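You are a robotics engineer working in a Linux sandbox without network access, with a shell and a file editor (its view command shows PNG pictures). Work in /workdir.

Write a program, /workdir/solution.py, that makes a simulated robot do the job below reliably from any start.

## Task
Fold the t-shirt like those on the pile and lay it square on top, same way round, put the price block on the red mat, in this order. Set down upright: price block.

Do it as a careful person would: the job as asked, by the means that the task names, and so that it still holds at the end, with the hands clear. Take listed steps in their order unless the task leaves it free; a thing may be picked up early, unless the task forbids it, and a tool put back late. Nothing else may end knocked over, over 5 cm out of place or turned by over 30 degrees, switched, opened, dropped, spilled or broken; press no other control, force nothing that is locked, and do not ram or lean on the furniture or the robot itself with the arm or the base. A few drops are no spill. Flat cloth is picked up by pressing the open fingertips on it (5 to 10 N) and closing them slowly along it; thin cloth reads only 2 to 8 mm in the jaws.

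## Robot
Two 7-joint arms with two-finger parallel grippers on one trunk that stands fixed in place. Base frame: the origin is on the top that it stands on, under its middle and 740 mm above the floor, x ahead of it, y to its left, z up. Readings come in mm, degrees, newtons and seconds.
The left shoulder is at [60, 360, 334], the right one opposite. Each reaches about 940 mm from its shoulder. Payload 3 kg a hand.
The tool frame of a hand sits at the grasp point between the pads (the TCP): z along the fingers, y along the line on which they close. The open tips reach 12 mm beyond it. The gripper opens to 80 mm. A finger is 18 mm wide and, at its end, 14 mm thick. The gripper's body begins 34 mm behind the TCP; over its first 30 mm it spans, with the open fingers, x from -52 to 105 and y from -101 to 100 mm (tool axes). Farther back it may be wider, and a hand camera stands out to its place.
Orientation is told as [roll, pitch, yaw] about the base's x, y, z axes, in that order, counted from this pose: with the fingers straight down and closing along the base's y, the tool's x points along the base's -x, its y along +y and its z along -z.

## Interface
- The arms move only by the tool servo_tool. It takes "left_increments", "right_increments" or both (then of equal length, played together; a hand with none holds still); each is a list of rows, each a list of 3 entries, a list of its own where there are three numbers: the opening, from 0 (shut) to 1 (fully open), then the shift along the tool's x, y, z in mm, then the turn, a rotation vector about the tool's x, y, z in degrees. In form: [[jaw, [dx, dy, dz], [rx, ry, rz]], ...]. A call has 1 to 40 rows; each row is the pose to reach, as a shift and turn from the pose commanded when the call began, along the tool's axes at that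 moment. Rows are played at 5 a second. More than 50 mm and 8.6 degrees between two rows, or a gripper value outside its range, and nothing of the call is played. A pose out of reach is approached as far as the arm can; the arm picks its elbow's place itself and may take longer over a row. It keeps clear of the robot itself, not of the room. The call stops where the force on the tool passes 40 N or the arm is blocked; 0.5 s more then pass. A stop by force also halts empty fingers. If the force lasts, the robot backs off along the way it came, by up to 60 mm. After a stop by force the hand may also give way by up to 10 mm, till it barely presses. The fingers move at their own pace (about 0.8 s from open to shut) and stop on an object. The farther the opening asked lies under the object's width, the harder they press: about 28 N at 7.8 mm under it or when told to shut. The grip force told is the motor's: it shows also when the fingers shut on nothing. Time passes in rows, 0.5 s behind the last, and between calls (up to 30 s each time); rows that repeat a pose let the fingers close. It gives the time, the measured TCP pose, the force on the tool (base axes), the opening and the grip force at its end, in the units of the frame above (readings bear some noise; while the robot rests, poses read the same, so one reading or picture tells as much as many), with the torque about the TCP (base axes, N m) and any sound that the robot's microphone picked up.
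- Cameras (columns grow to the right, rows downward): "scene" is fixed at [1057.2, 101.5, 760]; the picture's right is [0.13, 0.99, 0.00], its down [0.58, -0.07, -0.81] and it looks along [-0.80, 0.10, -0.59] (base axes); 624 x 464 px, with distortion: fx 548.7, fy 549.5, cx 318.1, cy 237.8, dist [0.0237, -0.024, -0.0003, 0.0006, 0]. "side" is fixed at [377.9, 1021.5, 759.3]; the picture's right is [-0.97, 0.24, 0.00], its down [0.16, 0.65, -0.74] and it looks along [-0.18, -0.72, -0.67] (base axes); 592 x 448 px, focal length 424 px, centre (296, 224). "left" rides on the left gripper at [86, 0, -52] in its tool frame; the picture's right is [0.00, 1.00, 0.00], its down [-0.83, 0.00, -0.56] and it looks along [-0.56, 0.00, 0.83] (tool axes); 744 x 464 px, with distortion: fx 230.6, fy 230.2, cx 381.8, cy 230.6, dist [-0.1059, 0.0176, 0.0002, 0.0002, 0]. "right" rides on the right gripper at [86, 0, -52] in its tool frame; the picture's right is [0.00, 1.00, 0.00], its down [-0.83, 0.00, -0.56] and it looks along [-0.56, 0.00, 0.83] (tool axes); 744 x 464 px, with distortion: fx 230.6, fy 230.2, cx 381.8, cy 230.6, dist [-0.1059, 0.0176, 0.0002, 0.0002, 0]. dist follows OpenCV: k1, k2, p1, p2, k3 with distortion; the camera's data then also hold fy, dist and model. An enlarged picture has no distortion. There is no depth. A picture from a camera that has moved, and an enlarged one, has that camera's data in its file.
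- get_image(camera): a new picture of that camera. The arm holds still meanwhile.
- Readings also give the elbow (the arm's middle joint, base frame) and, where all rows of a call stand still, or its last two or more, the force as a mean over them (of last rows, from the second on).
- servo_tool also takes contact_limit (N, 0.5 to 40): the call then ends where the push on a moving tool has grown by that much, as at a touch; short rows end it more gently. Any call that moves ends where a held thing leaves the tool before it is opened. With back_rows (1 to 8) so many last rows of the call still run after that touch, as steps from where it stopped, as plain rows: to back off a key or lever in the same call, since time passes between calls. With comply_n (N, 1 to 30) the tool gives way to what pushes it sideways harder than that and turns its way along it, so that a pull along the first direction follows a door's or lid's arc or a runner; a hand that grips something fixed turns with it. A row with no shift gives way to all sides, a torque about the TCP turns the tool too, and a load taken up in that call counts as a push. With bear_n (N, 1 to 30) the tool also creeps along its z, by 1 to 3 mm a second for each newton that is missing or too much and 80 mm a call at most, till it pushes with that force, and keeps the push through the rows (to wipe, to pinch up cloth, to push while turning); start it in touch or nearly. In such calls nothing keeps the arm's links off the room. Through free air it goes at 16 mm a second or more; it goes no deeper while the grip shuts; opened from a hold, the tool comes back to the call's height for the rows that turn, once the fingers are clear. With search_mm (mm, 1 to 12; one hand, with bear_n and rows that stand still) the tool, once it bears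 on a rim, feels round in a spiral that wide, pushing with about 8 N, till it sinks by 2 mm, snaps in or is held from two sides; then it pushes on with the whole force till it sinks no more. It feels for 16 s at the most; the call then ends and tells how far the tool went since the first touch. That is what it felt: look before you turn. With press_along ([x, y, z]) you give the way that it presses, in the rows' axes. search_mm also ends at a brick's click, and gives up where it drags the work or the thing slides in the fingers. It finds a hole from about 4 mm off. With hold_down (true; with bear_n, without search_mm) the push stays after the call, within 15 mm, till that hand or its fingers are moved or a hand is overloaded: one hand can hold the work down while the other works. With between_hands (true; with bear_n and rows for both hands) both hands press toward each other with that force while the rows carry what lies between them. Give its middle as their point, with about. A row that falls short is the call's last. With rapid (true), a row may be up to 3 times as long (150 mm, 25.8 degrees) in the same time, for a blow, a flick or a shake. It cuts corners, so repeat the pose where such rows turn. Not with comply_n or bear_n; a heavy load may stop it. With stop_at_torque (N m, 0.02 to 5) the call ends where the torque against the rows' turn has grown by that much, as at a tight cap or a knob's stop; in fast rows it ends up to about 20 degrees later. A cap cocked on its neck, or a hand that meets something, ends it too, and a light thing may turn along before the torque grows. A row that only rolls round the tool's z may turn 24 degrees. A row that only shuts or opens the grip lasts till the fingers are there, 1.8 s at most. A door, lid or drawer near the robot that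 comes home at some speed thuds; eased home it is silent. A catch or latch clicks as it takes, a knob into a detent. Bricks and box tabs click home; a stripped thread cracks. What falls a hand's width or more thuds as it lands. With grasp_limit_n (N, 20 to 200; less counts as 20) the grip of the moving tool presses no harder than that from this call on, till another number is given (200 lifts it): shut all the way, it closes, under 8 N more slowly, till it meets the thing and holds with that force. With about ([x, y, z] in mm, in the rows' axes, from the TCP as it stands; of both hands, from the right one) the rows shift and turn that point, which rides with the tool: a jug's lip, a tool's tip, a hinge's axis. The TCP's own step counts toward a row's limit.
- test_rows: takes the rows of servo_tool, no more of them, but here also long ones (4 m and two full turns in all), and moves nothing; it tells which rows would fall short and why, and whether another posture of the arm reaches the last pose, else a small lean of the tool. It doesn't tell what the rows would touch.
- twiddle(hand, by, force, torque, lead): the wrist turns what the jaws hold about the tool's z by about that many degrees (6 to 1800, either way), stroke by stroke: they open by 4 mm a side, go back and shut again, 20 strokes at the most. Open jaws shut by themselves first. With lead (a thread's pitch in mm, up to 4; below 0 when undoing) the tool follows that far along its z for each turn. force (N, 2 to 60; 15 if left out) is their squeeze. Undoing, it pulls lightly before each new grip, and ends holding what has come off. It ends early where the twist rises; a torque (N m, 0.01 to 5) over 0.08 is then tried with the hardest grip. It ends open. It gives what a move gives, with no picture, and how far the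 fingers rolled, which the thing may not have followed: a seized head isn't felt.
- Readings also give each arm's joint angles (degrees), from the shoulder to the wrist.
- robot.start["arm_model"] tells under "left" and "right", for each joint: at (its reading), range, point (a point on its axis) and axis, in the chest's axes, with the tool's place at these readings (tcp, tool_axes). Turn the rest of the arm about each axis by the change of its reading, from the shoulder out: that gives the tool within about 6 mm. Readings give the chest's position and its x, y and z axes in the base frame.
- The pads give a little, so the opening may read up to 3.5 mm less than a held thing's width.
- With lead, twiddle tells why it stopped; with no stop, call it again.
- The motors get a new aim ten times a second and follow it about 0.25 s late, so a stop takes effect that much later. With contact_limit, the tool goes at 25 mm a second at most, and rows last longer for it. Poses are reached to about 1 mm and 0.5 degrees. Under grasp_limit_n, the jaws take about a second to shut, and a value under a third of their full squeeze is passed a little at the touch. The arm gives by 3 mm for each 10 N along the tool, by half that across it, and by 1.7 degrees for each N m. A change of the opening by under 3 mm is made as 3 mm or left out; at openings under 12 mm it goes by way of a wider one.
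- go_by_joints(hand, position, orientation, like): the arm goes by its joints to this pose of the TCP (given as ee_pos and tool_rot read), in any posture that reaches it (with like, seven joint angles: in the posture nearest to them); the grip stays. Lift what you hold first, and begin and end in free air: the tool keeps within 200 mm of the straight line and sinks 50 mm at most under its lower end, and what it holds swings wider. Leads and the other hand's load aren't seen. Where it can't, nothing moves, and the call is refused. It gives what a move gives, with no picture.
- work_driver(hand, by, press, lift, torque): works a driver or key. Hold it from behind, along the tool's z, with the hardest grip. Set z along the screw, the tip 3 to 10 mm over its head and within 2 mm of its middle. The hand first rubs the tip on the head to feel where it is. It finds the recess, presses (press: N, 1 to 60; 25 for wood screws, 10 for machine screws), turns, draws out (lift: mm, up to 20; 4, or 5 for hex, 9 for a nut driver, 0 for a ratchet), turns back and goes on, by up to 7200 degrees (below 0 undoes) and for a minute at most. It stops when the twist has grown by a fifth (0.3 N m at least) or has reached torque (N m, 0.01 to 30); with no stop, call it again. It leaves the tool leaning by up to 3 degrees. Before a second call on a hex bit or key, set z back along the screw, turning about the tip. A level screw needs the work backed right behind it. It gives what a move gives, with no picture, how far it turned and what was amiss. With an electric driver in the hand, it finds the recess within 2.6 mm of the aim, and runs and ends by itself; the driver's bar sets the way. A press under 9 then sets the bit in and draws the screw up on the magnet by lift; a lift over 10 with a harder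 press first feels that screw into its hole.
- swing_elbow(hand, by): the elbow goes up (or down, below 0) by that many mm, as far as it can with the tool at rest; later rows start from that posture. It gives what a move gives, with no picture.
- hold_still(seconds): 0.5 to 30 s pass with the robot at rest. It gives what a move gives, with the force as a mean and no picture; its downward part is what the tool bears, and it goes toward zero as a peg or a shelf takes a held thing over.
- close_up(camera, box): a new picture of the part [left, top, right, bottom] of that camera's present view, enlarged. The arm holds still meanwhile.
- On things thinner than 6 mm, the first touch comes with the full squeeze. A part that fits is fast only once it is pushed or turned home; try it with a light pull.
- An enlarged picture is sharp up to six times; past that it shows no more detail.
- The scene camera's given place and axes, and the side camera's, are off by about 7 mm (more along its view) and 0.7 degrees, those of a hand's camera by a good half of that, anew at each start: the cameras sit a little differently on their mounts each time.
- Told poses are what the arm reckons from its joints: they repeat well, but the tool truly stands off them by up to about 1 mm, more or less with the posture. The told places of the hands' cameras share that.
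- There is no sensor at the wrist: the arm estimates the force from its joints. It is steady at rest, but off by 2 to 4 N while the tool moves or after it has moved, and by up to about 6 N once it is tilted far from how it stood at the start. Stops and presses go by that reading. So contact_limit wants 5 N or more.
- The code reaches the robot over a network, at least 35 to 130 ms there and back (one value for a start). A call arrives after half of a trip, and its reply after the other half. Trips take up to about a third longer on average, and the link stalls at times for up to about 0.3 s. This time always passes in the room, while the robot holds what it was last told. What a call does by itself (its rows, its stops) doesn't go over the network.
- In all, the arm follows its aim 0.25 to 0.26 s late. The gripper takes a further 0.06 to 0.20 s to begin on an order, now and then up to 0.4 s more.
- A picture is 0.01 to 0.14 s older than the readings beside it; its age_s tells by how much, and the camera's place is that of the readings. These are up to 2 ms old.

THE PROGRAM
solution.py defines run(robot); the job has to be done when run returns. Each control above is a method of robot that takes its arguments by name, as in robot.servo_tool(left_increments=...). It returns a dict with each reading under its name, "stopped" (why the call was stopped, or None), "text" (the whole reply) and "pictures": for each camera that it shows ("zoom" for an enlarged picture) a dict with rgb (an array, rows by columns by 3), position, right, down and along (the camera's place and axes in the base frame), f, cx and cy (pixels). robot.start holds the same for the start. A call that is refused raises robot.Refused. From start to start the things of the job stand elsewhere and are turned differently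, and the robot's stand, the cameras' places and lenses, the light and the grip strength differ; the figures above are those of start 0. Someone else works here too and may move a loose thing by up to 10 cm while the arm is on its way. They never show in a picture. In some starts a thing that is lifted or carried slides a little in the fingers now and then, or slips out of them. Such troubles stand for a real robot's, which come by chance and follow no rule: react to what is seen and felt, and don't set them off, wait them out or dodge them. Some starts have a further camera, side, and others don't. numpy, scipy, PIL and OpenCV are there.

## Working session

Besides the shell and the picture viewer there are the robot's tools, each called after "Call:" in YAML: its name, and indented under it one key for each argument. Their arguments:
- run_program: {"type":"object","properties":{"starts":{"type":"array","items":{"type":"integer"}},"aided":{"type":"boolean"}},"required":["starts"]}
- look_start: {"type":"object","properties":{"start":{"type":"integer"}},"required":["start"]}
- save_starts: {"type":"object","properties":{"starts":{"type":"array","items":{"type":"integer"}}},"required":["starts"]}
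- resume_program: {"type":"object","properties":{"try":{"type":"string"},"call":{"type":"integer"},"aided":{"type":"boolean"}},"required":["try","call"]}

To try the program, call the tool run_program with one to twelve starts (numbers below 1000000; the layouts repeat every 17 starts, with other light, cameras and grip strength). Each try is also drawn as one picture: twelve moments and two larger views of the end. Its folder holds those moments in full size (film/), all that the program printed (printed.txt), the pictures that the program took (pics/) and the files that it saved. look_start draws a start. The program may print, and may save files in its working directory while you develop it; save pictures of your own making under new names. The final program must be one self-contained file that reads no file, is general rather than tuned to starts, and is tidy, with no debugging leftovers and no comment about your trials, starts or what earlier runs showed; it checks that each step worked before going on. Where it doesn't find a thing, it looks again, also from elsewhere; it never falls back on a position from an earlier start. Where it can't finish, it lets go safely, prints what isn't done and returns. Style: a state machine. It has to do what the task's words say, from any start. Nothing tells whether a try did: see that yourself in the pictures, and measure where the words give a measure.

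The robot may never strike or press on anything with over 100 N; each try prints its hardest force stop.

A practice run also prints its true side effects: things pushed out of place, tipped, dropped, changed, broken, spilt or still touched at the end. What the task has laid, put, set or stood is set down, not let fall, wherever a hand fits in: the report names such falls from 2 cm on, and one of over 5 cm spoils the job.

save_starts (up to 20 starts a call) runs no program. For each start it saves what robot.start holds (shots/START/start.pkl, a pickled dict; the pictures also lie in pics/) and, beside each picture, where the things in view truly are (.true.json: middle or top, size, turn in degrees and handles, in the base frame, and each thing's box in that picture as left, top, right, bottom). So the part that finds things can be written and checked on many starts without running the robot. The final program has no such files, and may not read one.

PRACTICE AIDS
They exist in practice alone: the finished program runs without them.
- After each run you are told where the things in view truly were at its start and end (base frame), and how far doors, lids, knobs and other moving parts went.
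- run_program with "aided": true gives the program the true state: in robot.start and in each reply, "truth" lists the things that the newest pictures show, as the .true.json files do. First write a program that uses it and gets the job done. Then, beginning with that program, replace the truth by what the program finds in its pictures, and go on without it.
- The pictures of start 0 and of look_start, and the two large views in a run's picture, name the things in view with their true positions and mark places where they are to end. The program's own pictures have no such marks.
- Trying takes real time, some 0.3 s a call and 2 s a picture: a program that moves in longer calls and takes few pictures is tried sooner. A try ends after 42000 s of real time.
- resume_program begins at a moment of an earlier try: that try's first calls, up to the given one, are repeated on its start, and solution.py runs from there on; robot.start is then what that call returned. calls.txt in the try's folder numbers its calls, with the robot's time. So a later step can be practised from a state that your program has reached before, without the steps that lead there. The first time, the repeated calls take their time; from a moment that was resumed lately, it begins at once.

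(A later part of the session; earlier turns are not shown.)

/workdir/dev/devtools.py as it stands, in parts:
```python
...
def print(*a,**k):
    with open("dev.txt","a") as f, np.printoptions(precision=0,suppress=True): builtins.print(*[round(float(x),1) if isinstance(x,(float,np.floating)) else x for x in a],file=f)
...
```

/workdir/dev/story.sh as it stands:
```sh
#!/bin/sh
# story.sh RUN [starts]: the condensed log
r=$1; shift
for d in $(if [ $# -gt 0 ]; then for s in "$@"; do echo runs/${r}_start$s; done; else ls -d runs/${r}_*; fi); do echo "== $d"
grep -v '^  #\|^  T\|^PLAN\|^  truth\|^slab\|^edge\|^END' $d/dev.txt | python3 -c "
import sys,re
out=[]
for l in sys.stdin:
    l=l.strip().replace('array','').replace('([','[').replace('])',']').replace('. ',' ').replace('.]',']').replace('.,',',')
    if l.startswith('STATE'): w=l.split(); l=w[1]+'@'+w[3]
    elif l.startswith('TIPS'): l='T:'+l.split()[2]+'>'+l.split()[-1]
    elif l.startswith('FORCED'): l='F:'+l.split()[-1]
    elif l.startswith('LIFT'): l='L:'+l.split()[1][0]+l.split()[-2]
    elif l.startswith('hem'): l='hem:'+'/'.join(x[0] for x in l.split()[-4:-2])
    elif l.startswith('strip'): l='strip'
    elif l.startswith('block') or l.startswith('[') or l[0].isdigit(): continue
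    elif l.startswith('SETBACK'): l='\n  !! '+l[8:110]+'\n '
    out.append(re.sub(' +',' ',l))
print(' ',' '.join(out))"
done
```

```bash
cd /workdir && ls runs/035_start35/pics | sed -n 30,80p | tr '\n' ' '; sed -n 1,40p dev/finals.py; grep -A12 "^offset \[-[45]" runs/035_start{34,47,50}/dev.txt | grep "servo\|PLAN" | cut -c10-140
```

```text
044_left.png 047_left.json 047_left.png 049_left.json 049_left.png 051_left.json 051_left.png 056_scene.json 056_scene.png 057_side.json 057_side.png 064_left.json 064_left.png 081_left.json 081_left.png 109_left.json 109_left.png 121_scene.json 121_scene.png 122_side.json 122_side.png 129_left.json 129_left.png 131_left.json 131_left.png 133_left.json 133_left.png 135_left.json 135_left.png 137_left.json 137_left.png 144_left.json 144_left.png 145_left.json 145_left.png 156_left.json 156_left.png 158_left.json 158_left.png 175_left.json 175_left.png 176_scene.json 176_scene.png 177_side.json 177_side.png 189_left.json 189_left.png 190_scene.json 190_scene.png 191_side.json 191_side.png """finals.py RUN...: the overhead views on the tray and on the pile"""
import sys,glob,os,re
from geo import *
from spreads import calls
rows=[]
for run in sys.argv[1:]:
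  for d in sorted(glob.glob('/workdir/runs/%s*'%run)):
    txt=open(d+'/dev.txt').read()
    cs=calls(d); idx=[n for n,c in enumerate(cs) if c[0]=='get_image' and c[1]['camera']=='left']
    fs=[f for f in sorted(glob.glob(d+'/pics/*_left.png')) if '/000_' not in f]
    if len(fs)!=len(idx): print(d,'mismatch'); continue
    a=re.findall(r'STATE return_tray call (\d+)',txt); b=re.findall(r'STATE put_block call (\d+)',txt)
    ims=[]
    for ns,z in ((a,45),(b,88)):
        if not ns: continue
        k=max(i for i,n in enumerate(idx) if n<int(ns[0])); p=load(fs[k]); t=[t for t in cs[idx[k]][2].get('truth',[]) if t['name']=='yellow t-shirt']
        c=np.array(t[0]['centre'][:2]) if t else p['position'][:2]-[25,0]; res=1.0; x0,y0=c-160
        im=ortho(p,x0,x0+320,y0,y0+320,z,res); cv2.putText(im,d.split('/')[-1].replace('_start',' ')+(' top %d'%t[0]['top_z'] if t else ''),(4,16),0,0.6,(255,0,255),2); ims.append(im)
    if ims: rows.append(np.vstack(ims+[np.zeros_like(ims[0])]*(2-len(ims))))
save('/tmp/s.png',tile(rows,5))
start34/dev.txt-PLAN square_shirt 29 {'l': 22}
start34/dev.txt-  #171 servo t=398 (+1.0, real 31) L [147, 594, 92] [0, 30, 104] F[2, -1, -1] gap 26.6/0.1 
start34/dev.txt-  #172 servo t=399 (+1.7, real 61) L [148, 588, 81] [0, 30, 104] F[1, 2, 4] gap 26.6/0.3 
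start34/dev.txt-  #173 servo t=403 (+3.6, real 187) L [149, 587, 81] [0, 30, 104] F[0, -1, 7] gap 1.9/41.6 
start34/dev.txt-  #174 servo t=404 (+0.8, real 29) L [148, 586, 86] [0, 30, 104] F[1, 1, 0] gap 1.9/41.6 
start34/dev.txt-  #175 servo t=408 (+4.4, real 124) L [196, 598, 151] [0, 30, 104] F[1, 1, -1] gap 24.0/0.1 
start34/dev.txt-  #177 servo t=412 (+1.6, real 1) L [212, 568, 399] [0, 34, 0] F[1, 0, 0] gap 80.0/0.2 
start47/dev.txt-PLAN square_shirt 35 {'l': 22}
start47/dev.txt-  #169 servo t=378 (+1.5, real 34) L [258, 548, 92] [0, 30, 63] F[0, -1, 3] gap 26.2/0.1 
start47/dev.txt-  #170 servo t=380 (+1.6, real 55) L [257, 545, 87] [0, 30, 63] F[1, -1, 4] gap 26.2/0.2 
start47/dev.txt-  #171 servo t=386 (+6.5, real 305) L [256, 543, 85] [0, 30, 63] F[2, -2, 8] gap 5.0/6.7 
start47/dev.txt-  #172 servo t=387 (+0.8, real 34) L [255, 543, 90] [0, 30, 63] F[0, 0, 2] gap 4.5/4.8 
start47/dev.txt-  #173 servo t=392 (+4.3, real 182) L [310, 512, 152] [0, 30, 63] F[1, -1, 2] gap 24.5/0.1 
start47/dev.txt-  #175 servo t=395 (+1.6, real 1) L [256, 556, 399] [0, 34, 0] F[0, -1, 1] gap 80.0/0.1 
start50/dev.txt-PLAN square_shirt 23 {'l': 22}
start50/dev.txt-  #209 servo t=461 (+1.4, real 36) L [220, 534, 92] [0, 30, 79] F[0, -1, 2] gap 26.9/0.1 
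start50/dev.txt-  #210 servo t=463 (+1.6, real 67) L [219, 531, 87] [0, 30, 79] F[-1, 0, 4] gap 26.0/0.1 
start50/dev.txt-  #211 servo t=469 (+6.2, real 245) L [219, 529, 84] [0, 30, 79] F[-1, 0, 8] gap 5.3/9.1 
start50/dev.txt-  #212 servo t=470 (+0.7, real 29) L [219, 528, 90] [0, 30, 79] F[0, -1, 2] gap 5.2/8.1 
start50/dev.txt-  #213 servo t=474 (+4.4, real 145) L [283, 523, 152] [0, 30, 79] F[-1, -1, 0] gap 24.4/0.1 
start50/dev.txt-  #215 servo t=478 (+1.5, real 1) L [222, 537, 399] [0, 34, 0] F[-1, 0, 1] gap 79.7/0.0 
```

```bash
cd /workdir/dev && python3 finals.py 035 && cp /tmp/s.png /tmp/s1.png && python3 - <<'EOF'
import cv2,glob,numpy as np
d='/workdir/runs/035_start35/pics/'
ims=[cv2.imread(d+f) for f in ('156_left.png','176_scene.png','177_side.png')]
a=cv2.resize(ims[0][100:380,220:540],None,fx=2,fy=2); b=cv2.resize(ims[1][60:340,304:624],None,fx=2,fy=2); c=cv2.resize(ims[2][60:340,200:520],None,fx=2,fy=2)
cv2.imwrite('/tmp/s2.png',np.hstack([a,b,c]))
EOF
```

```text
(no output)
```

View /tmp/s1.png

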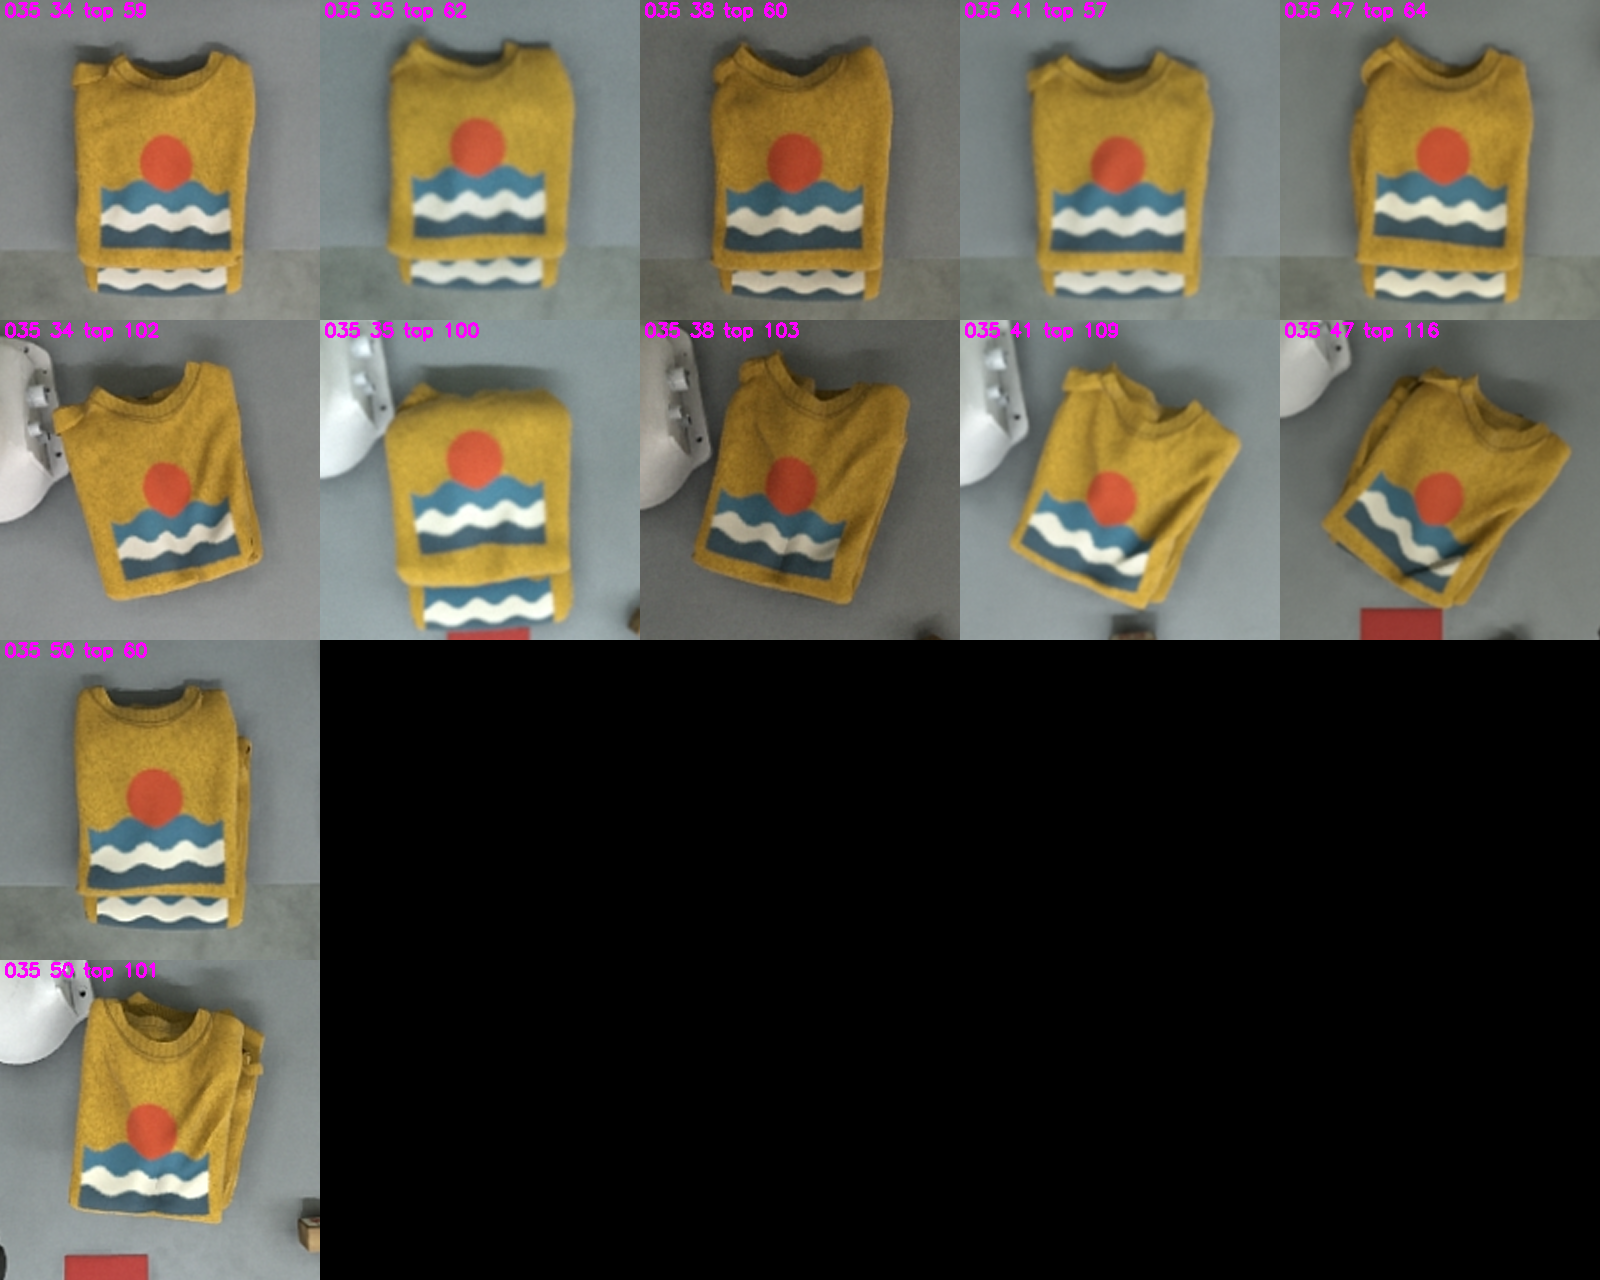

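View /tmp/s2.png

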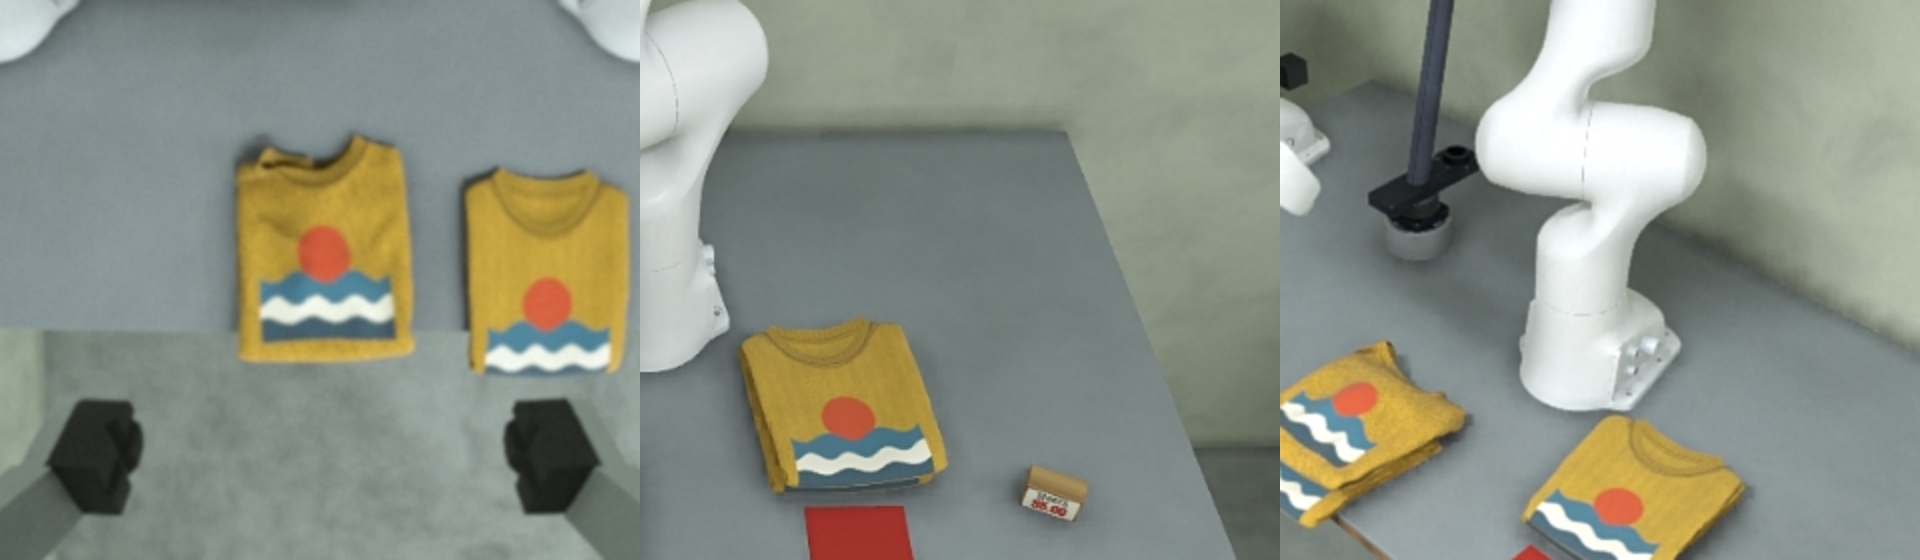

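```bash
cd /workdir && grep -n -A42 "STATE start_over" runs/035_start42/dev.txt | cut -c1-220 | head -60; ls runs/035_start42/pics/*.png | sed 's/.*\///' | tail -40 | tr '\n' ' '; sed -n 1,200p runs/035_start42/calls.txt | sed -n 86,104p | cut -c1-150
```

```text
94:STATE start_over call 77
95-  #78 go_by t=156 (+2.8, real 2) R [460, -360, 360] [0, 0, 0] F[-2, 1, 0] gap 56.4/0.0 
96-  #79 go_by t=159 (+2.8, real 2) L [396, -11, 399] [0, 34, 0] F[1, -2, -2] gap 56.1/0.0 
97-  #80 servo t=160 (+1.4, real 1) L [396, -11, 399] [0, 34, 0] F[1, -2, -2] gap 79.9/0.1 
98-  truth [[255, -171, 3], [232, 133, 9], [391, 200, 3], [403, -128, 23]] [365, -12, 6] 54 0.5
99-  truth [[255, -171, 3], [232, 133, 9], [391, 200, 3], [403, -128, 23]] [365, -12, 6] 54 0.5
100-LIFT right [ 462. -162.] sleeve3(68) 0
101-PLAN lift 35 {'r': 0}
102-  #82 go_by t=163 (+2.9, real 2) L [460, 360, 360] [0, 0, 0] F[1, 1, -1] gap 79.9/0.1 
103-  #83 go_by t=166 (+2.5, real 2) R [441, -147, 82] [0, 0, -37] F[-2, 0, 0] gap 56.4/0.1 
104-  #84 servo t=167 (+1.0, real 8) R [442, -148, 24] [0, 0, -37] F[-2, 0, 3] gap 40.5/0.2 
105-  #85 servo t=169 (+2.3, real 34) R [442, -148, 21] [0, 0, -37] F[0, 1, 5] gap 39.8/0.1 
106-  #86 servo t=172 (+2.7, real 48) R [442, -148, 20] [0, 0, -37] F[-2, -1, 9] gap 8.5/20.6 
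107-  #87 servo t=173 (+1.0, real 18) R [442, -147, 32] [0, 0, -37] F[-2, 0, -2] gap 8.2/20.5 
108-  #88 servo t=177 (+4.0, real 66) R [348, -139, 687] [0, 0, -37] F[-1, -1, -1] gap 8.2/20.2 
109-STATE take_tip call 88
110-PLAN see_tips 23 {'l': 0}
111-  #89 go_by t=181 (+4.2, real 75) L [563, 0, 267] [-1, -75, -124] F[1, -2, 0] gap 79.9/0.1 
112-  #91 servo t=183 (+1.5, real 24) L [467, 76, 267] [1, -75, -109] F[1, -4, -1] gap 79.9/0.1 
113-  #93 servo t=184 (+1.6, real 29) L [347, 102, 266] [1, -75, -90] F[2, -3, 1] gap 79.9/0.0 
114-  truth [[318, -173, 466], [279, -106, 318], [422, -79, 366], [314, -116, 690]] [286, -73, 551] 717 0.1
115-  truth [[318, -173, 466], [279, -106, 318], [422, -79, 366], [314, -116, 690]] [286, -73, 551] 717 0.1
116-TIPS holder sleeve3(41) [[299, -97, 323], [397, -37, 326]] took [398. -37. 326.] sleeve2(62)
117-PLAN take_tip 35 {'l': 0}
118-  #95 servo t=188 (+3.9, real 60) L [397, -37, 340] [1, -80, -136] F[0, -2, 0] gap 63.9/0.1 
119-  #96 servo t=190 (+1.9, real 29) L [397, -37, 340] [1, -80, -136] F[0, -2, 0] gap 0.0/14.4 
120-  #97 servo t=192 (+2.2, real 33) L [473, 40, 359] [1, -80, -136] F[0, -4, 0] gap 64.3/0.1 
121-STATE take_tip call 97
122-PLAN see_tips 23 {'l': 0}
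123-  #98 go_by t=194 (+1.5, real 23) L [564, 0, 267] [1, -75, -126] F[2, -5, 0] gap 64.3/0.1 
124-  #99 servo t=195 (+1.4, real 26) L [563, 1, 267] [-2, -75, -123] F[2, -4, -1] gap 79.9/0.0 
125-  #101 servo t=197 (+1.5, real 32) L [467, 76, 268] [0, -75, -108] F[1, -4, 0] gap 79.9/0.1 
126-  #103 servo t=198 (+1.6, real 26) L [347, 102, 269] [0, -75, -90] F[3, -3, 0] gap 79.9/0.0 
127-  truth [[318, -172, 466], [277, -103, 319], [421, -75, 366], [313, -115, 690]] [286, -73, 551] 717 0.1
128-  truth [[318, -172, 466], [277, -103, 319], [421, -75, 366], [313, -115, 690]] [286, -73, 551] 717 0.1
129-TIPS holder sleeve3(42) [[303, -93, 323], [328, -72, 326], [396, -36, 326]] took [397. -37. 326.] sleeve2(59)
130-PLAN take_tip 35 {'l': 0}
131-  #105 servo t=202 (+3.7, real 62) L [396, -37, 342] [-1, -80, -134] F[2, -3, 1] gap 63.9/0.1 
132-  #106 servo t=204 (+1.9, real 34) L [396, -37, 341] [-1, -80, -134] F[2, -3, 1] gap 0.0/14.4 
133-  #107 servo t=206 (+2.2, real 45) L [473, 40, 360] [-1, -80, -134] F[0, -3, -1] gap 63.9/0.2 
134-STATE take_tip call 107
135-PLAN see_tips 23 {'l': 0}
136-  #108 go_by t=207 (+1.3, real 28) L [563, 1, 267] [0, -75, -125] F[1, -2, -1] gap 63.9/0.0 
007_left.png 010_left.png 018_left.png 020_left.png 023_left.png 025_left.png 028_left.png 030_left.png 043_left.png 045_left.png 047_left.png 050_left.png 052_left.png 054_left.png 059_scene.png 060_side.png 067_left.png 080_scene.png 081_side.png 087_left.png 094_scene.png 095_side.png 102_left.png 113_left.png 115_left.png 117_left.png 124_left.png 126_left.png 128_left.png 135_left.png 137_left.png 139_left.png 146_left.png 148_left.png 150_left.png 157_left.png 159_left.png 161_left.png 166_scene.png 167_side.png 86 171.9 s servo_tool
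87 172.9 s servo_tool
88 176.9 s servo_tool
89 181.1 s go_by_joints
90 181.2 s get_image
91 182.6 s servo_tool
92 182.9 s get_image
93 184.2 s servo_tool
94 184.3 s get_image
95 188.1 s servo_tool
96 190.0 s servo_tool
97 192.2 s servo_tool
98 193.7 s go_by_joints
99 195.1 s servo_tool
100 195.2 s get_image
101 196.6 s servo_tool
102 196.8 s get_image
103 198.2 s servo_tool
104 198.3 s get_image
```

```bash
cd /workdir && python3 - <<'EOF'
import cv2,glob,numpy as np
d='/workdir/runs/035_start42/pics/'
ims=[cv2.imread(d+f) for f in ('113_left.png','115_left.png','117_left.png')]
a=np.hstack([cv2.resize(i[0:400,200:560],None,fx=1.5,fy=1.5) for i in ims])
cv2.imwrite('/tmp/s2.png',a)
EOF
./dev/story.sh 035 36 37 44 | cut -c1-1100
```

```text
== runs/035_start36
  survey@0 lift_heap@20 L:rsleeve3(34) take_tip@29 T:sleeve3(20)>sleeve2(11) T:sleeve3(22)>sleeve2(14) spread_hem@43 lay_flat@47 hem:T/F measure_shirt@59 flat [78 0] -0.0 287.0 299.0 380.0 fold_left_side@63 fold_right_side@71 fold_in_half@81 strip check_packet@94 packet [346 -6] 7.0 219.5 179.9 [-80 85] full 86.3 sun [-19 9] F 128.9 
 !! check_packet the shirt is not folded neatly
  start_over@100 L:rsleeve3(56) take_tip@109 T:sleeve3(81)>hem1(14) spread_hem@117 take_tip@122 T:hem1(7)>sleeve3(200) T:hem1(6)>sleeve3(110) take_tip@137 T:hem1(6)>sleeve3(82) T:hem1(7)>sleeve3(181) take_tip@153 T:hem1(6)>sleeve3(69) spread_hem@162 take_tip@167 T:sleeve3(49)>sleeve2(15) T:sleeve3(48)>sleeve2(32) UNDONE ['fold the t-shirt', 'lay it square on the pile', 'put the price block on the red mat']
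== runs/035_start37
  survey@0 lift_heap@20 L:rsleeve3(32) take_tip@29 T:sleeve3(19)>sleeve2(11) T:sleeve3(21)>sleeve2(3) spread_hem@43 lay_flat@47 hem:T/F measure_shirt@61 flat [81 0] 2.2 295.0 298.0 375.0 lay_flat@65 hem:T/F measure_shirt@76 flat [78 3] -0.8 287.0 292.0 383.3 fold_left_side@80 fold_right_side@91 fold_in_half@101 strip REFUSED it found no way there; nothing moved right [ 0 -27 -0 142 0 65 0] [ 4 57 23 89 18 89 -66] REFUSED it found no way there; nothing moved right [ 0 -27 -0 142 0 65 0] [ 4 57 23 89 18 89 -66] 
 !! fold_in_half the fingers shut on nothing
  fold_in_half@116 strip REFUSED it found no way there; nothing moved right [ -0 -27 0 142 0 65 -0] [ 4 57 23 89 18 89 -66] REFUSED it found no way there; nothing moved right [ -0 -27 0 142 0 65 -0] [ 4 57 23 89 18 89 -66] 
 !! fold_in_half the fingers shut on nothing
  fold_in_half@131 strip 
 !! fold_in_half the fingers shut on nothing
  fold_in_half@144 strip 
 !! fold_in_half the fingers shut on nothing
  start_over@157 L:rsleeve3(49) take_tip@168 T:sleeve3(30)>hem1(31) spread_hem@176 take_tip@181 T:hem1(36)>sleeve3(217) T:hem1(36)>sleeve3(119) take_tip@196 T:hem1(36)>sleeve3(122) T:hem1(37)>sleeve3(239) take_tip@212 T:hem1(37)>sleeve2(155) T:hem1(37)>sleeve3(114) take_tip@228 T:hem1(36)>sleeve3(112) T:hem1(38)>sleeve3(232) UNDONE ['fold the t-shirt', 'lay it square on the pile', 'put the price block on the red mat']
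== runs/035_start44
  survey@0 lift_heap@20 L:rsleeve3(36) take_tip@29 T:sleeve3(14)>sleeve2(11) F:sleeve2(11) T:sleeve3(17)>sleeve2(9) F:sleeve2(9) spread_hem@43 lay_flat@47 hem:F/F 
 !! lay_flat the hem does not lie free
  start_over@53 L:rsleeve3(36) take_tip@62 T:sleeve3(15)>sleeve2(16) T:sleeve3(17)>sleeve2(17) spread_hem@76 lay_flat@80 hem:T/F measure_shirt@92 flat [105 18] 2.8 285.0 292.0 402.8 fold_left_side@96 fold_right_side@104 fold_in_half@113 strip 
 !! fold_in_half a side of the shirt is not turned in
  UNDONE ['fold the t-shirt', 'lay it square on the pile', 'put the price block on the red mat']
```

View /tmp/s2.png

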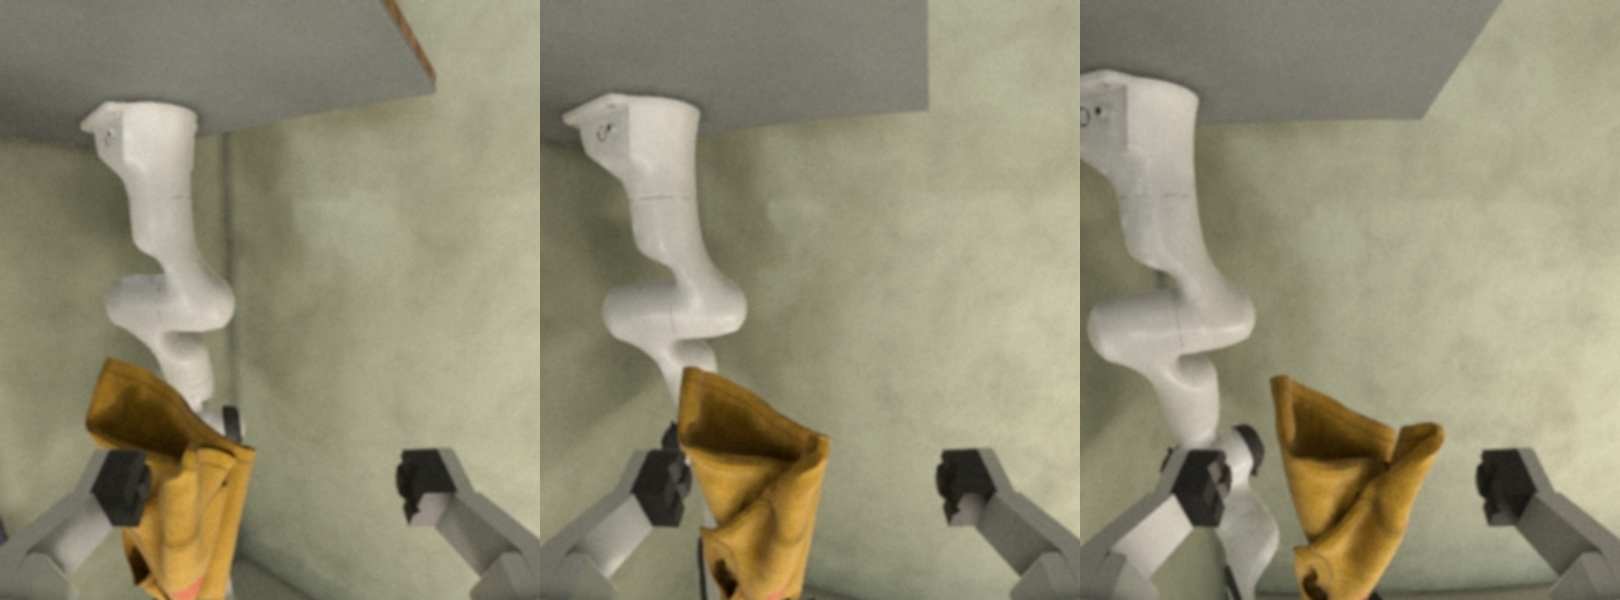

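```bash
cd /workdir && grep -A46 "STATE take_tip call 122" runs/035_start36/dev.txt | grep -v "^  #.*F.*gap 79\|^PLAN" | cut -c1-200 | uniq | head -30; ls runs/035_start36/pics/*.png | sed 's/.*\///' | tail -32 | tr '\n' ' '; ls runs/035_start37/pics/*.png | sed 's/.*\///' | tail -32 | tr '\n' ' '
```

```text
STATE take_tip call 122
  truth [[340, 203, 417], [354, 144, 686], [344, 190, 348], [366, 49, 190]] [330, 141, 245] 700 0.1
TIPS holder hem1(7) [[311, 224, 110]] took [312. 225. 110.] sleeve3(200)
  #129 servo t=290 (+4.0, real 85) L [350, 139, 690] [0, 0, 36] F[-3, -1, -1] gap 1.9/37.2 
  truth [[327, 86, 411], [345, 136, 687], [325, 101, 347], [391, 221, 188]] [363, 131, 245] 699 0.1
TIPS holder hem1(6) [[313, 223, 109]] took [313. 223. 110.] sleeve3(110)
  #135 servo t=296 (+3.8, real 72) R [314, 224, 123] [1, -80, 89] F[-1, 1, 4] gap 63.8/0.0 
  #136 servo t=298 (+2.2, real 50) R [315, 223, 123] [1, -80, 89] F[-1, 1, 4] gap 0.0/26.4 
  #137 servo t=300 (+2.2, real 46) R [314, 116, 143] [1, -80, 89] F[0, 2, 3] gap 63.6/0.0 
STATE take_tip call 137
  #138 go_by t=303 (+2.1, real 46) R [566, -1, 269] [0, -75, 125] F[0, 0, 2] gap 63.6/0.1 
  truth [[344, 87, 410], [345, 136, 687], [315, 120, 346], [375, 224, 187]] [368, 123, 244] 699 0.1
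TIPS holder hem1(6) [[336, 269, 130], [392, 187, 193]] took [336. 270. 130.] sleeve3(82)
  #145 servo t=311 (+4.2, real 95) L [350, 140, 690] [0, 0, -149] F[0, 0, 0] gap 1.9/36.8 
  truth [[353, 195, 409], [355, 143, 687], [384, 160, 343], [332, 56, 185]] [330, 158, 243] 698 0.1
TIPS holder hem1(7) [[315, 220, 109]] took [315. 220. 110.] sleeve3(181)
  #151 servo t=318 (+3.8, real 93) R [314, 221, 124] [2, -80, 89] F[-1, 0, 3] gap 63.6/0.1 
  #152 servo t=320 (+1.8, real 42) R [314, 220, 124] [1, -80, 89] F[-1, 0, 3] gap 0.0/28.3 
  #153 servo t=323 (+2.8, real 61) R [314, 113, 143] [1, -80, 89] F[0, 2, 3] gap 64.0/0.0 
STATE take_tip call 153
  #154 go_by t=325 (+2.2, real 54) R [565, -1, 270] [1, -75, 124] F[1, 2, 1] gap 64.0/0.0 
  #155 servo t=326 (+1.3, real 28) R [564, 0, 269] [-1, -75, 126] F[2, 1, 1] gap 80.0/0.0 
  #157 servo t=328 (+1.4, real 30) R [469, -75, 269] [-1, -75, 109] F[1, 1, 3] gap 80.0/0.1 
  #159 servo t=329 (+1.4, real 24) R [348, -101, 268] [0, -75, 90] F[2, 0, 4] gap 80.0/0.2 
129_side.png 131_left.png 141_left.png 143_left.png 145_left.png 150_scene.png 151_side.png 155_right.png 157_right.png 159_right.png 162_right.png 164_right.png 166_right.png 172_right.png 175_right.png 177_right.png 179_right.png 181_right.png 183_right.png 190_right.png 192_right.png 194_right.png 198_scene.png 199_side.png 203_left.png 205_left.png 207_left.png 209_left.png 211_left.png 213_left.png 218_scene.png 219_side.png 199_left.png 209_left.png 211_left.png 213_left.png 217_scene.png 218_side.png 222_right.png 224_right.png 226_right.png 228_right.png 230_right.png 232_right.png 239_right.png 241_right.png 243_right.png 245_right.png 247_right.png 249_right.png 256_right.png 258_right.png 260_right.png 262_right.png 264_right.png 266_right.png 273_right.png 275_right.png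 277_right.png 279_right.png 281_right.png 283_right.png 287_scene.png 288_side.png 
```

```bash
cd /workdir && python3 - <<'EOF'
import cv2,glob,numpy as np
rows=[]
for d,fs in (('/workdir/runs/035_start36/pics/',('162_right.png','164_right.png','166_right.png')),('/workdir/runs/035_start37/pics/',('228_right.png','230_right.png','232_right.png'))):
    rows.append(np.hstack([cv2.imread(d+f)[:,100:644] for f in fs]))
cv2.imwrite('/tmp/s2.png',np.vstack(rows))
EOF
```

```text
(no output)
```

View /tmp/s2.png

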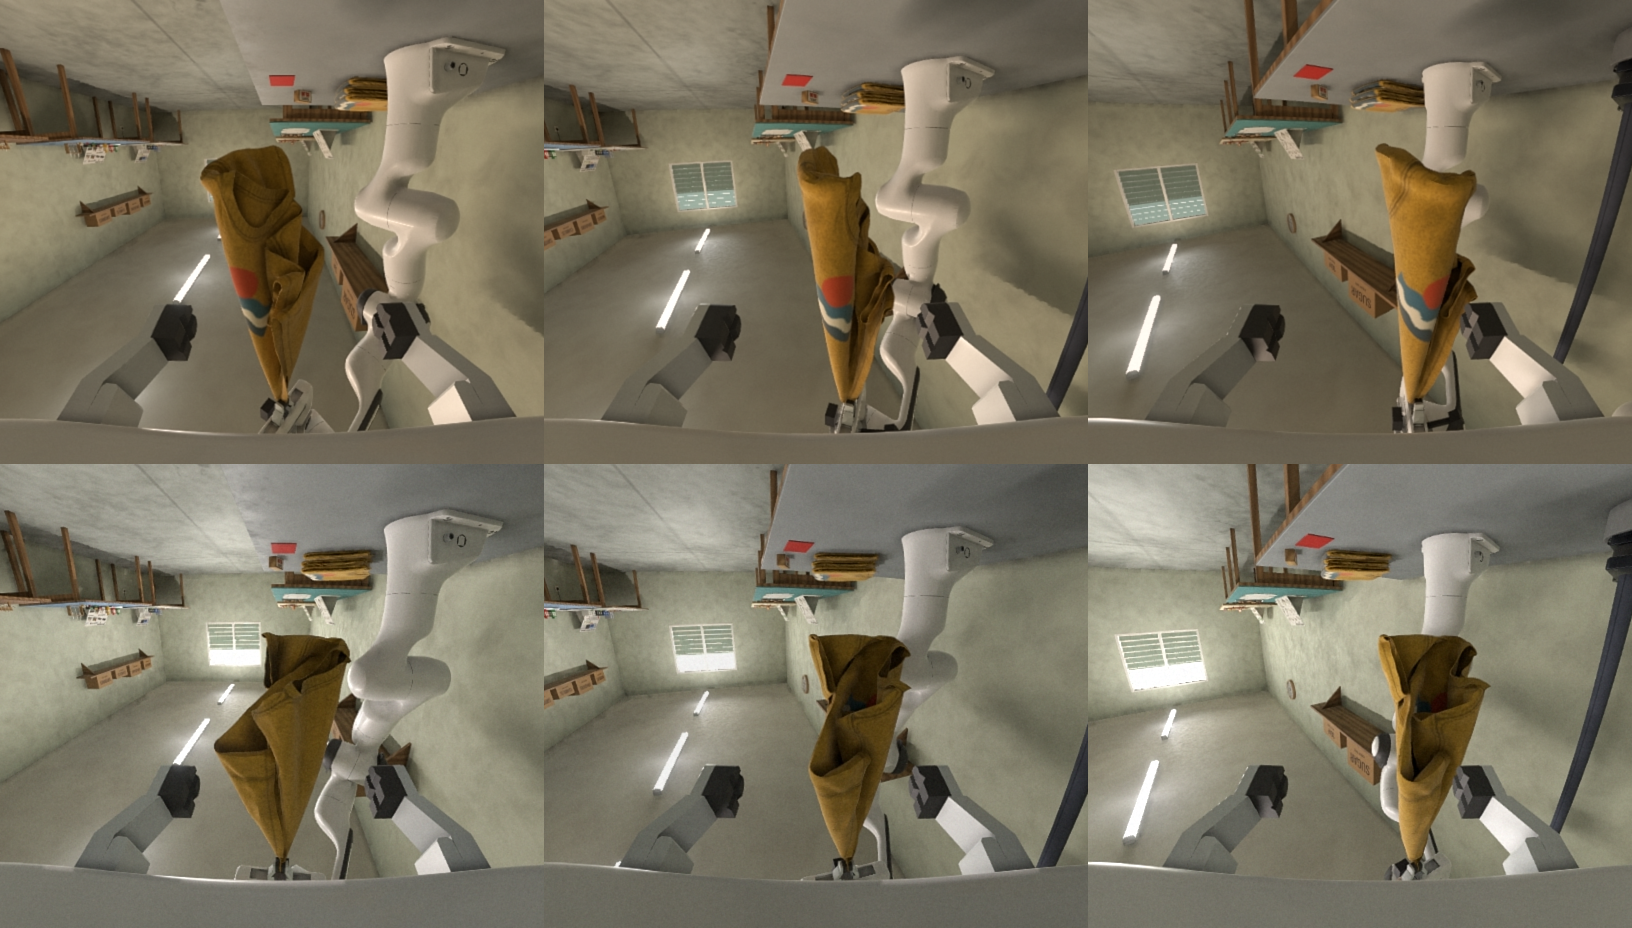

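```bash
cd /workdir/dev && cat states.py | head -40; python3 states.py 035 measure_shirt "most=2" "n=6" "res=1.9" 
```

```text
"""states.py RUN STATE [starts=..] [box=..] [res=..] [n=..] [most=..]: the first top view taken in each visit of a state"""
import sys,glob,re,os
from geo import *
from spreads import calls
def views(d,state):
    txt=open(d+'/dev.txt').read(); cs=calls(d)
    idx=[n for n,c in enumerate(cs) if c[0]=='get_image' and c[1]['camera']=='left']
    fs=[f for f in sorted(glob.glob(d+'/pics/*_left.png')) if '/000_' not in f]
    ms=list(re.finditer(r'STATE (\w+) call (\d+)',txt))
    for m,nx in zip(ms,ms[1:]+[None]):
        if m.group(1) in state.split(','):
            k=[i for i,n in enumerate(idx) if int(m.group(2))<=n<(int(nx.group(2)) if nx else 9999) and i<len(fs)]
            if k: yield int(m.group(2)),fs[k[0]],fs[0],float(re.search(r'felt ([\d.]+)',txt).group(1)),cs[idx[k[0]]][2]
if __name__=='__main__':
    starts=None; box=(30,560,-250,250); res=2.0; n=6; most=9; z=4
    for a in sys.argv[3:]: exec(a)
    ims=[]
    for d in sorted(glob.glob('/workdir/runs/'+sys.argv[1]+'_*')):
        if starts and int(d.split('start')[-1]) not in starts: continue
        for c,f,f0,e,r in list(views(d,sys.argv[2]))[:most]:
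            im=ortho(load(f),*box,z,res); cv2.putText(im,d.split('start')[-1]+'@%d'%c,(3,14),0,0.45,(255,0,255),1)
            im[int(min((e-box[0])/res,len(im)-1)),::6]=(0,255,255); ims.append(im)
    save('/tmp/s.png',tile(ims,n))
```

View /tmp/s.png

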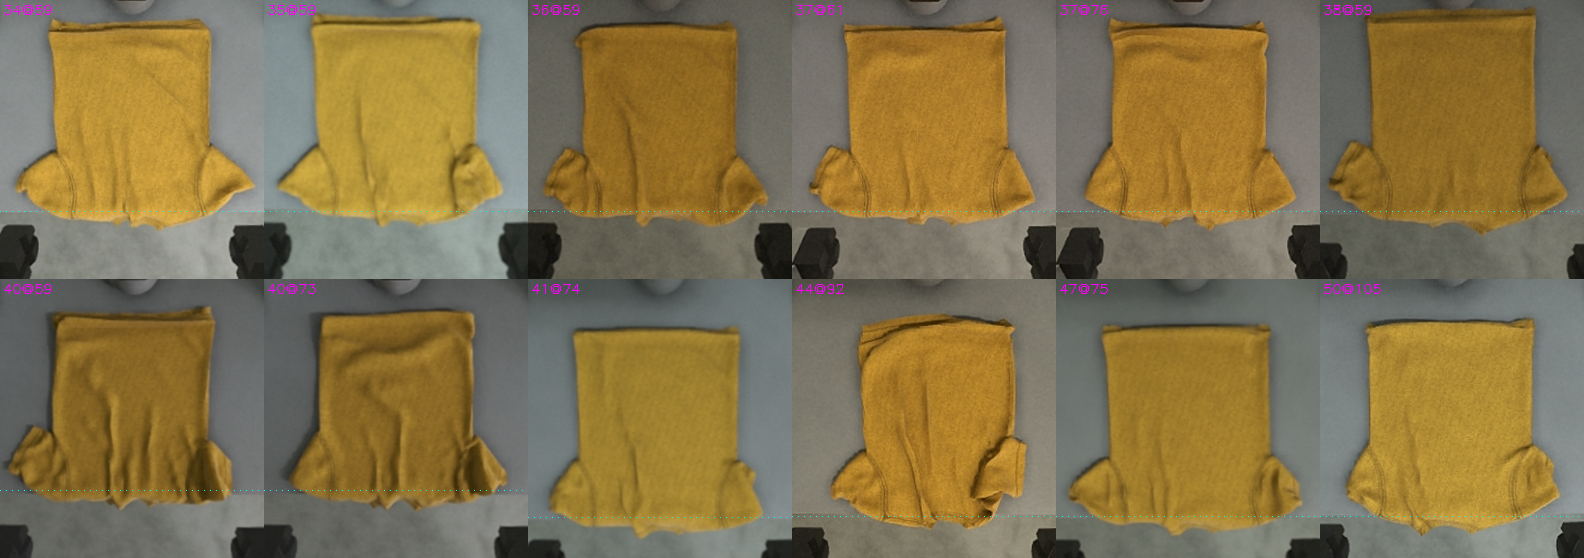

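```bash
cd /workdir/dev && python3 states.py 035 fold_in_half,check_packet "starts=[36,37,34]" "most=2" "n=6" "res=1.1" "box=(40,500,-150,150)"; cp /tmp/s.png /tmp/s1.png; grep -A16 "STATE fold_in_half" ../runs/035_start36/dev.txt | cut -c1-220;  grep  "^strip" -A1 ../runs/035_*/dev.txt | grep strip | cut -c9-200 | uniq; python3 - <<'EOF'
import cv2,glob,numpy as np
d='/workdir/runs/035_start36/pics/'
fs=sorted(glob.glob(d+'*_s*.png')); print([f[-14:] for f in fs])
EOF
```

```text
STATE fold_in_half call 81
  #82 go_by t=206 (+3.7, real 3) R [459, -359, 360] [0, 0, 0] F[1, -1, 0] gap 32.3/0.1 
  #83 go_by t=210 (+4.2, real 3) L [314, -3, 399] [0, 34, 0] F[0, 0, -1] gap 32.3/0.2 
  #84 servo t=212 (+1.6, real 1) L [314, -3, 399] [0, 34, 0] F[0, 0, -1] gap 80.0/0.0 
  truth [[105, -28, 13], [77, 36, 21], [419, 3, 23], [403, 30, 31]] [450, -6, -38] 42 0.5
strip [64. -4.] 2.2 393.8 [72. 83. 84. 84. 85. 86. 82. 81. 80. 76. 73.  0.] [65. 78. 86. 85. 82. 84. 85. 86. 85. 85. 82.  0.]
PLAN fold_in_half 32 {'l': 10, 'r': 11}
  #86 go_by t=217 (+5.1, real 3) L [487, 82, 35] [-62, -4, -81] F[0, -1, 1] gap 80.0/0.0 
  #87 go_by t=220 (+3.0, real 2) R [487, -58, 35] [63, -7, 78] F[1, -3, 0] gap 32.3/0.1 
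  #88 servo t=221 (+1.7, real 8) L [444, 80, 9] [-62, -4, -81] F[1, -1, 0] gap 80.0/0.2 R [444, -61, 9] [63, -7, 78] F[3, -1, 0] gap 80.0/0.1 
  #89 servo t=224 (+3.0, real 41) L [446, 80, 10] [-62, -4, -81] F[1, 0, 3] gap 3.6/37.1 R [445, -61, 10] [63, -7, 78] F[4, -1, 2] gap 6.7/32.1 
  #90 servo t=229 (+4.4, real 79) L [476, 82, 189] [-25, -7, -84] F[-1, 0, 1] gap 3.4/37.6 R [481, -61, 189] [26, -14, 85] F[1, -1, 1] gap 6.5/31.2 
  truth [[330, -27, 9], [299, 36, 20], [417, -27, 119], [425, -72, 137]] [503, -3, 167] 203 0.2
  #93 servo t=232 (+3.3, real 65) L [289, 74, 44] [-12, -8, -86] F[-1, 0, 0] gap 3.1/36.8 R [296, -68, 43] [12, -16, 89] F[0, -1, 2] gap 6.5/30.9 
  #94 servo t=235 (+3.2, real 54) L [340, 77, 172] [-12, -8, -86] F[-2, 2, -2] gap 40.1/0.0 R [346, -66, 171] [12, -16, 89] F[1, -2, 0] gap 39.7/0.2 
STATE check_packet call 94
  #95 go_by t=238 (+2.7, real 2) R [460, -360, 360] [0, 0, 0] F[0, -1, 0] gap 39.7/0.0 
035_start34/dev.txt:strip [53. -3.] 0.9 408.1 [65. 81. 84. 84. 83. 82. 82. 83. 85. 84. 84. 81.] [74. 82. 83. 83. 82. 83. 81. 80. 78. 77. 75. 70.]
035_start35/dev.txt:strip [57. -5.] 4.0 408.5 [84. 87. 86. 86. 86. 87. 87. 84. 82. 79. 75. 71.] [80. 85. 87. 85. 86. 86. 87. 87. 88. 88. 88. 47.]
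035_start36/dev.txt:strip [64. -4.] 2.2 393.8 [72. 83. 84. 84. 85. 86. 82. 81. 80. 76. 73.  0.] [65. 78. 86. 85. 82. 84. 85. 86. 85. 85. 82.  0.]
035_start37/dev.txt:strip [69. -0.] 2.4 387.9 [86. 85. 86. 84. 83. 81. 78. 76. 71. 67. 58.  0.] [67. 92. 86. 83. 80. 82. 83. 83. 82. 84. 83.  0.]
035_start37/dev.txt:strip [69. -0.] 2.5 389.8 [86. 85. 86. 84. 83. 81. 78. 74. 71. 67. 58.  0.] [64. 92. 85. 83. 80. 82. 83. 85. 85. 86. 86.  0.]
035_start37/dev.txt:strip [69.  0.] 2.0 389.0 [85. 86. 85. 85. 82. 81. 80. 77. 71. 68. 59.  0.] [64. 91. 84. 84. 81. 82. 83. 84. 86. 87. 86.  0.]
035_start37/dev.txt:strip [69.  1.] 1.8 388.5 [85. 86. 85. 84. 83. 81. 78. 75. 70. 67. 56.  0.] [66. 93. 84. 83. 80. 82. 83. 84. 85. 84. 83.  0.]
035_start38/dev.txt:strip [40. -8.] 3.6 430.8 [79. 81. 81. 80. 82. 82. 82. 82. 81. 81. 79. 75.] [78. 80. 81. 81. 81. 83. 84. 84. 86. 86. 86. 87.]
035_start41/dev.txt:strip [103. -14.] 2.2 413.8 [68. 75. 77. 80. 81. 79. 78. 77. 75. 76. 74. 69.] [73. 76. 78. 77. 78. 80. 81. 81. 80. 79. 79. 76.]
035_start44/dev.txt:strip [103.  -6.] 16.2 415.1 [ 62.  82.  93.  93.  95. 102. 100.  94.  90.  92.  68.  43.] [ 59.  79.  94.  96.  97.  99. 103. 109. 115. 121. 125.  74.]
035_start47/dev.txt:strip [103.  -2.] 4.1 417.0 [68. 78. 79. 79. 80. 80. 79. 79. 78. 80. 77. 75.] [75. 79. 80. 81. 79. 80. 80. 81. 79. 78. 74.  0.]
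035_start50/dev.txt:strip [103.  -6.] 1.6 410.4 [69. 78. 81. 80. 82. 81. 78. 77. 76. 73. 72. 63.] [76. 81. 80. 81. 80. 80. 81. 78. 79. 74. 73. 68.]
['/000_scene.png', 's/000_side.png', '/058_scene.png', 's/059_side.png', '/119_scene.png', 's/120_side.png', '/128_scene.png', 's/129_side.png', '/150_scene.png', 's/151_side.png', '/198_scene.png', 's/199_side.png', '/218_scene.png', 's/219_side.png']
```

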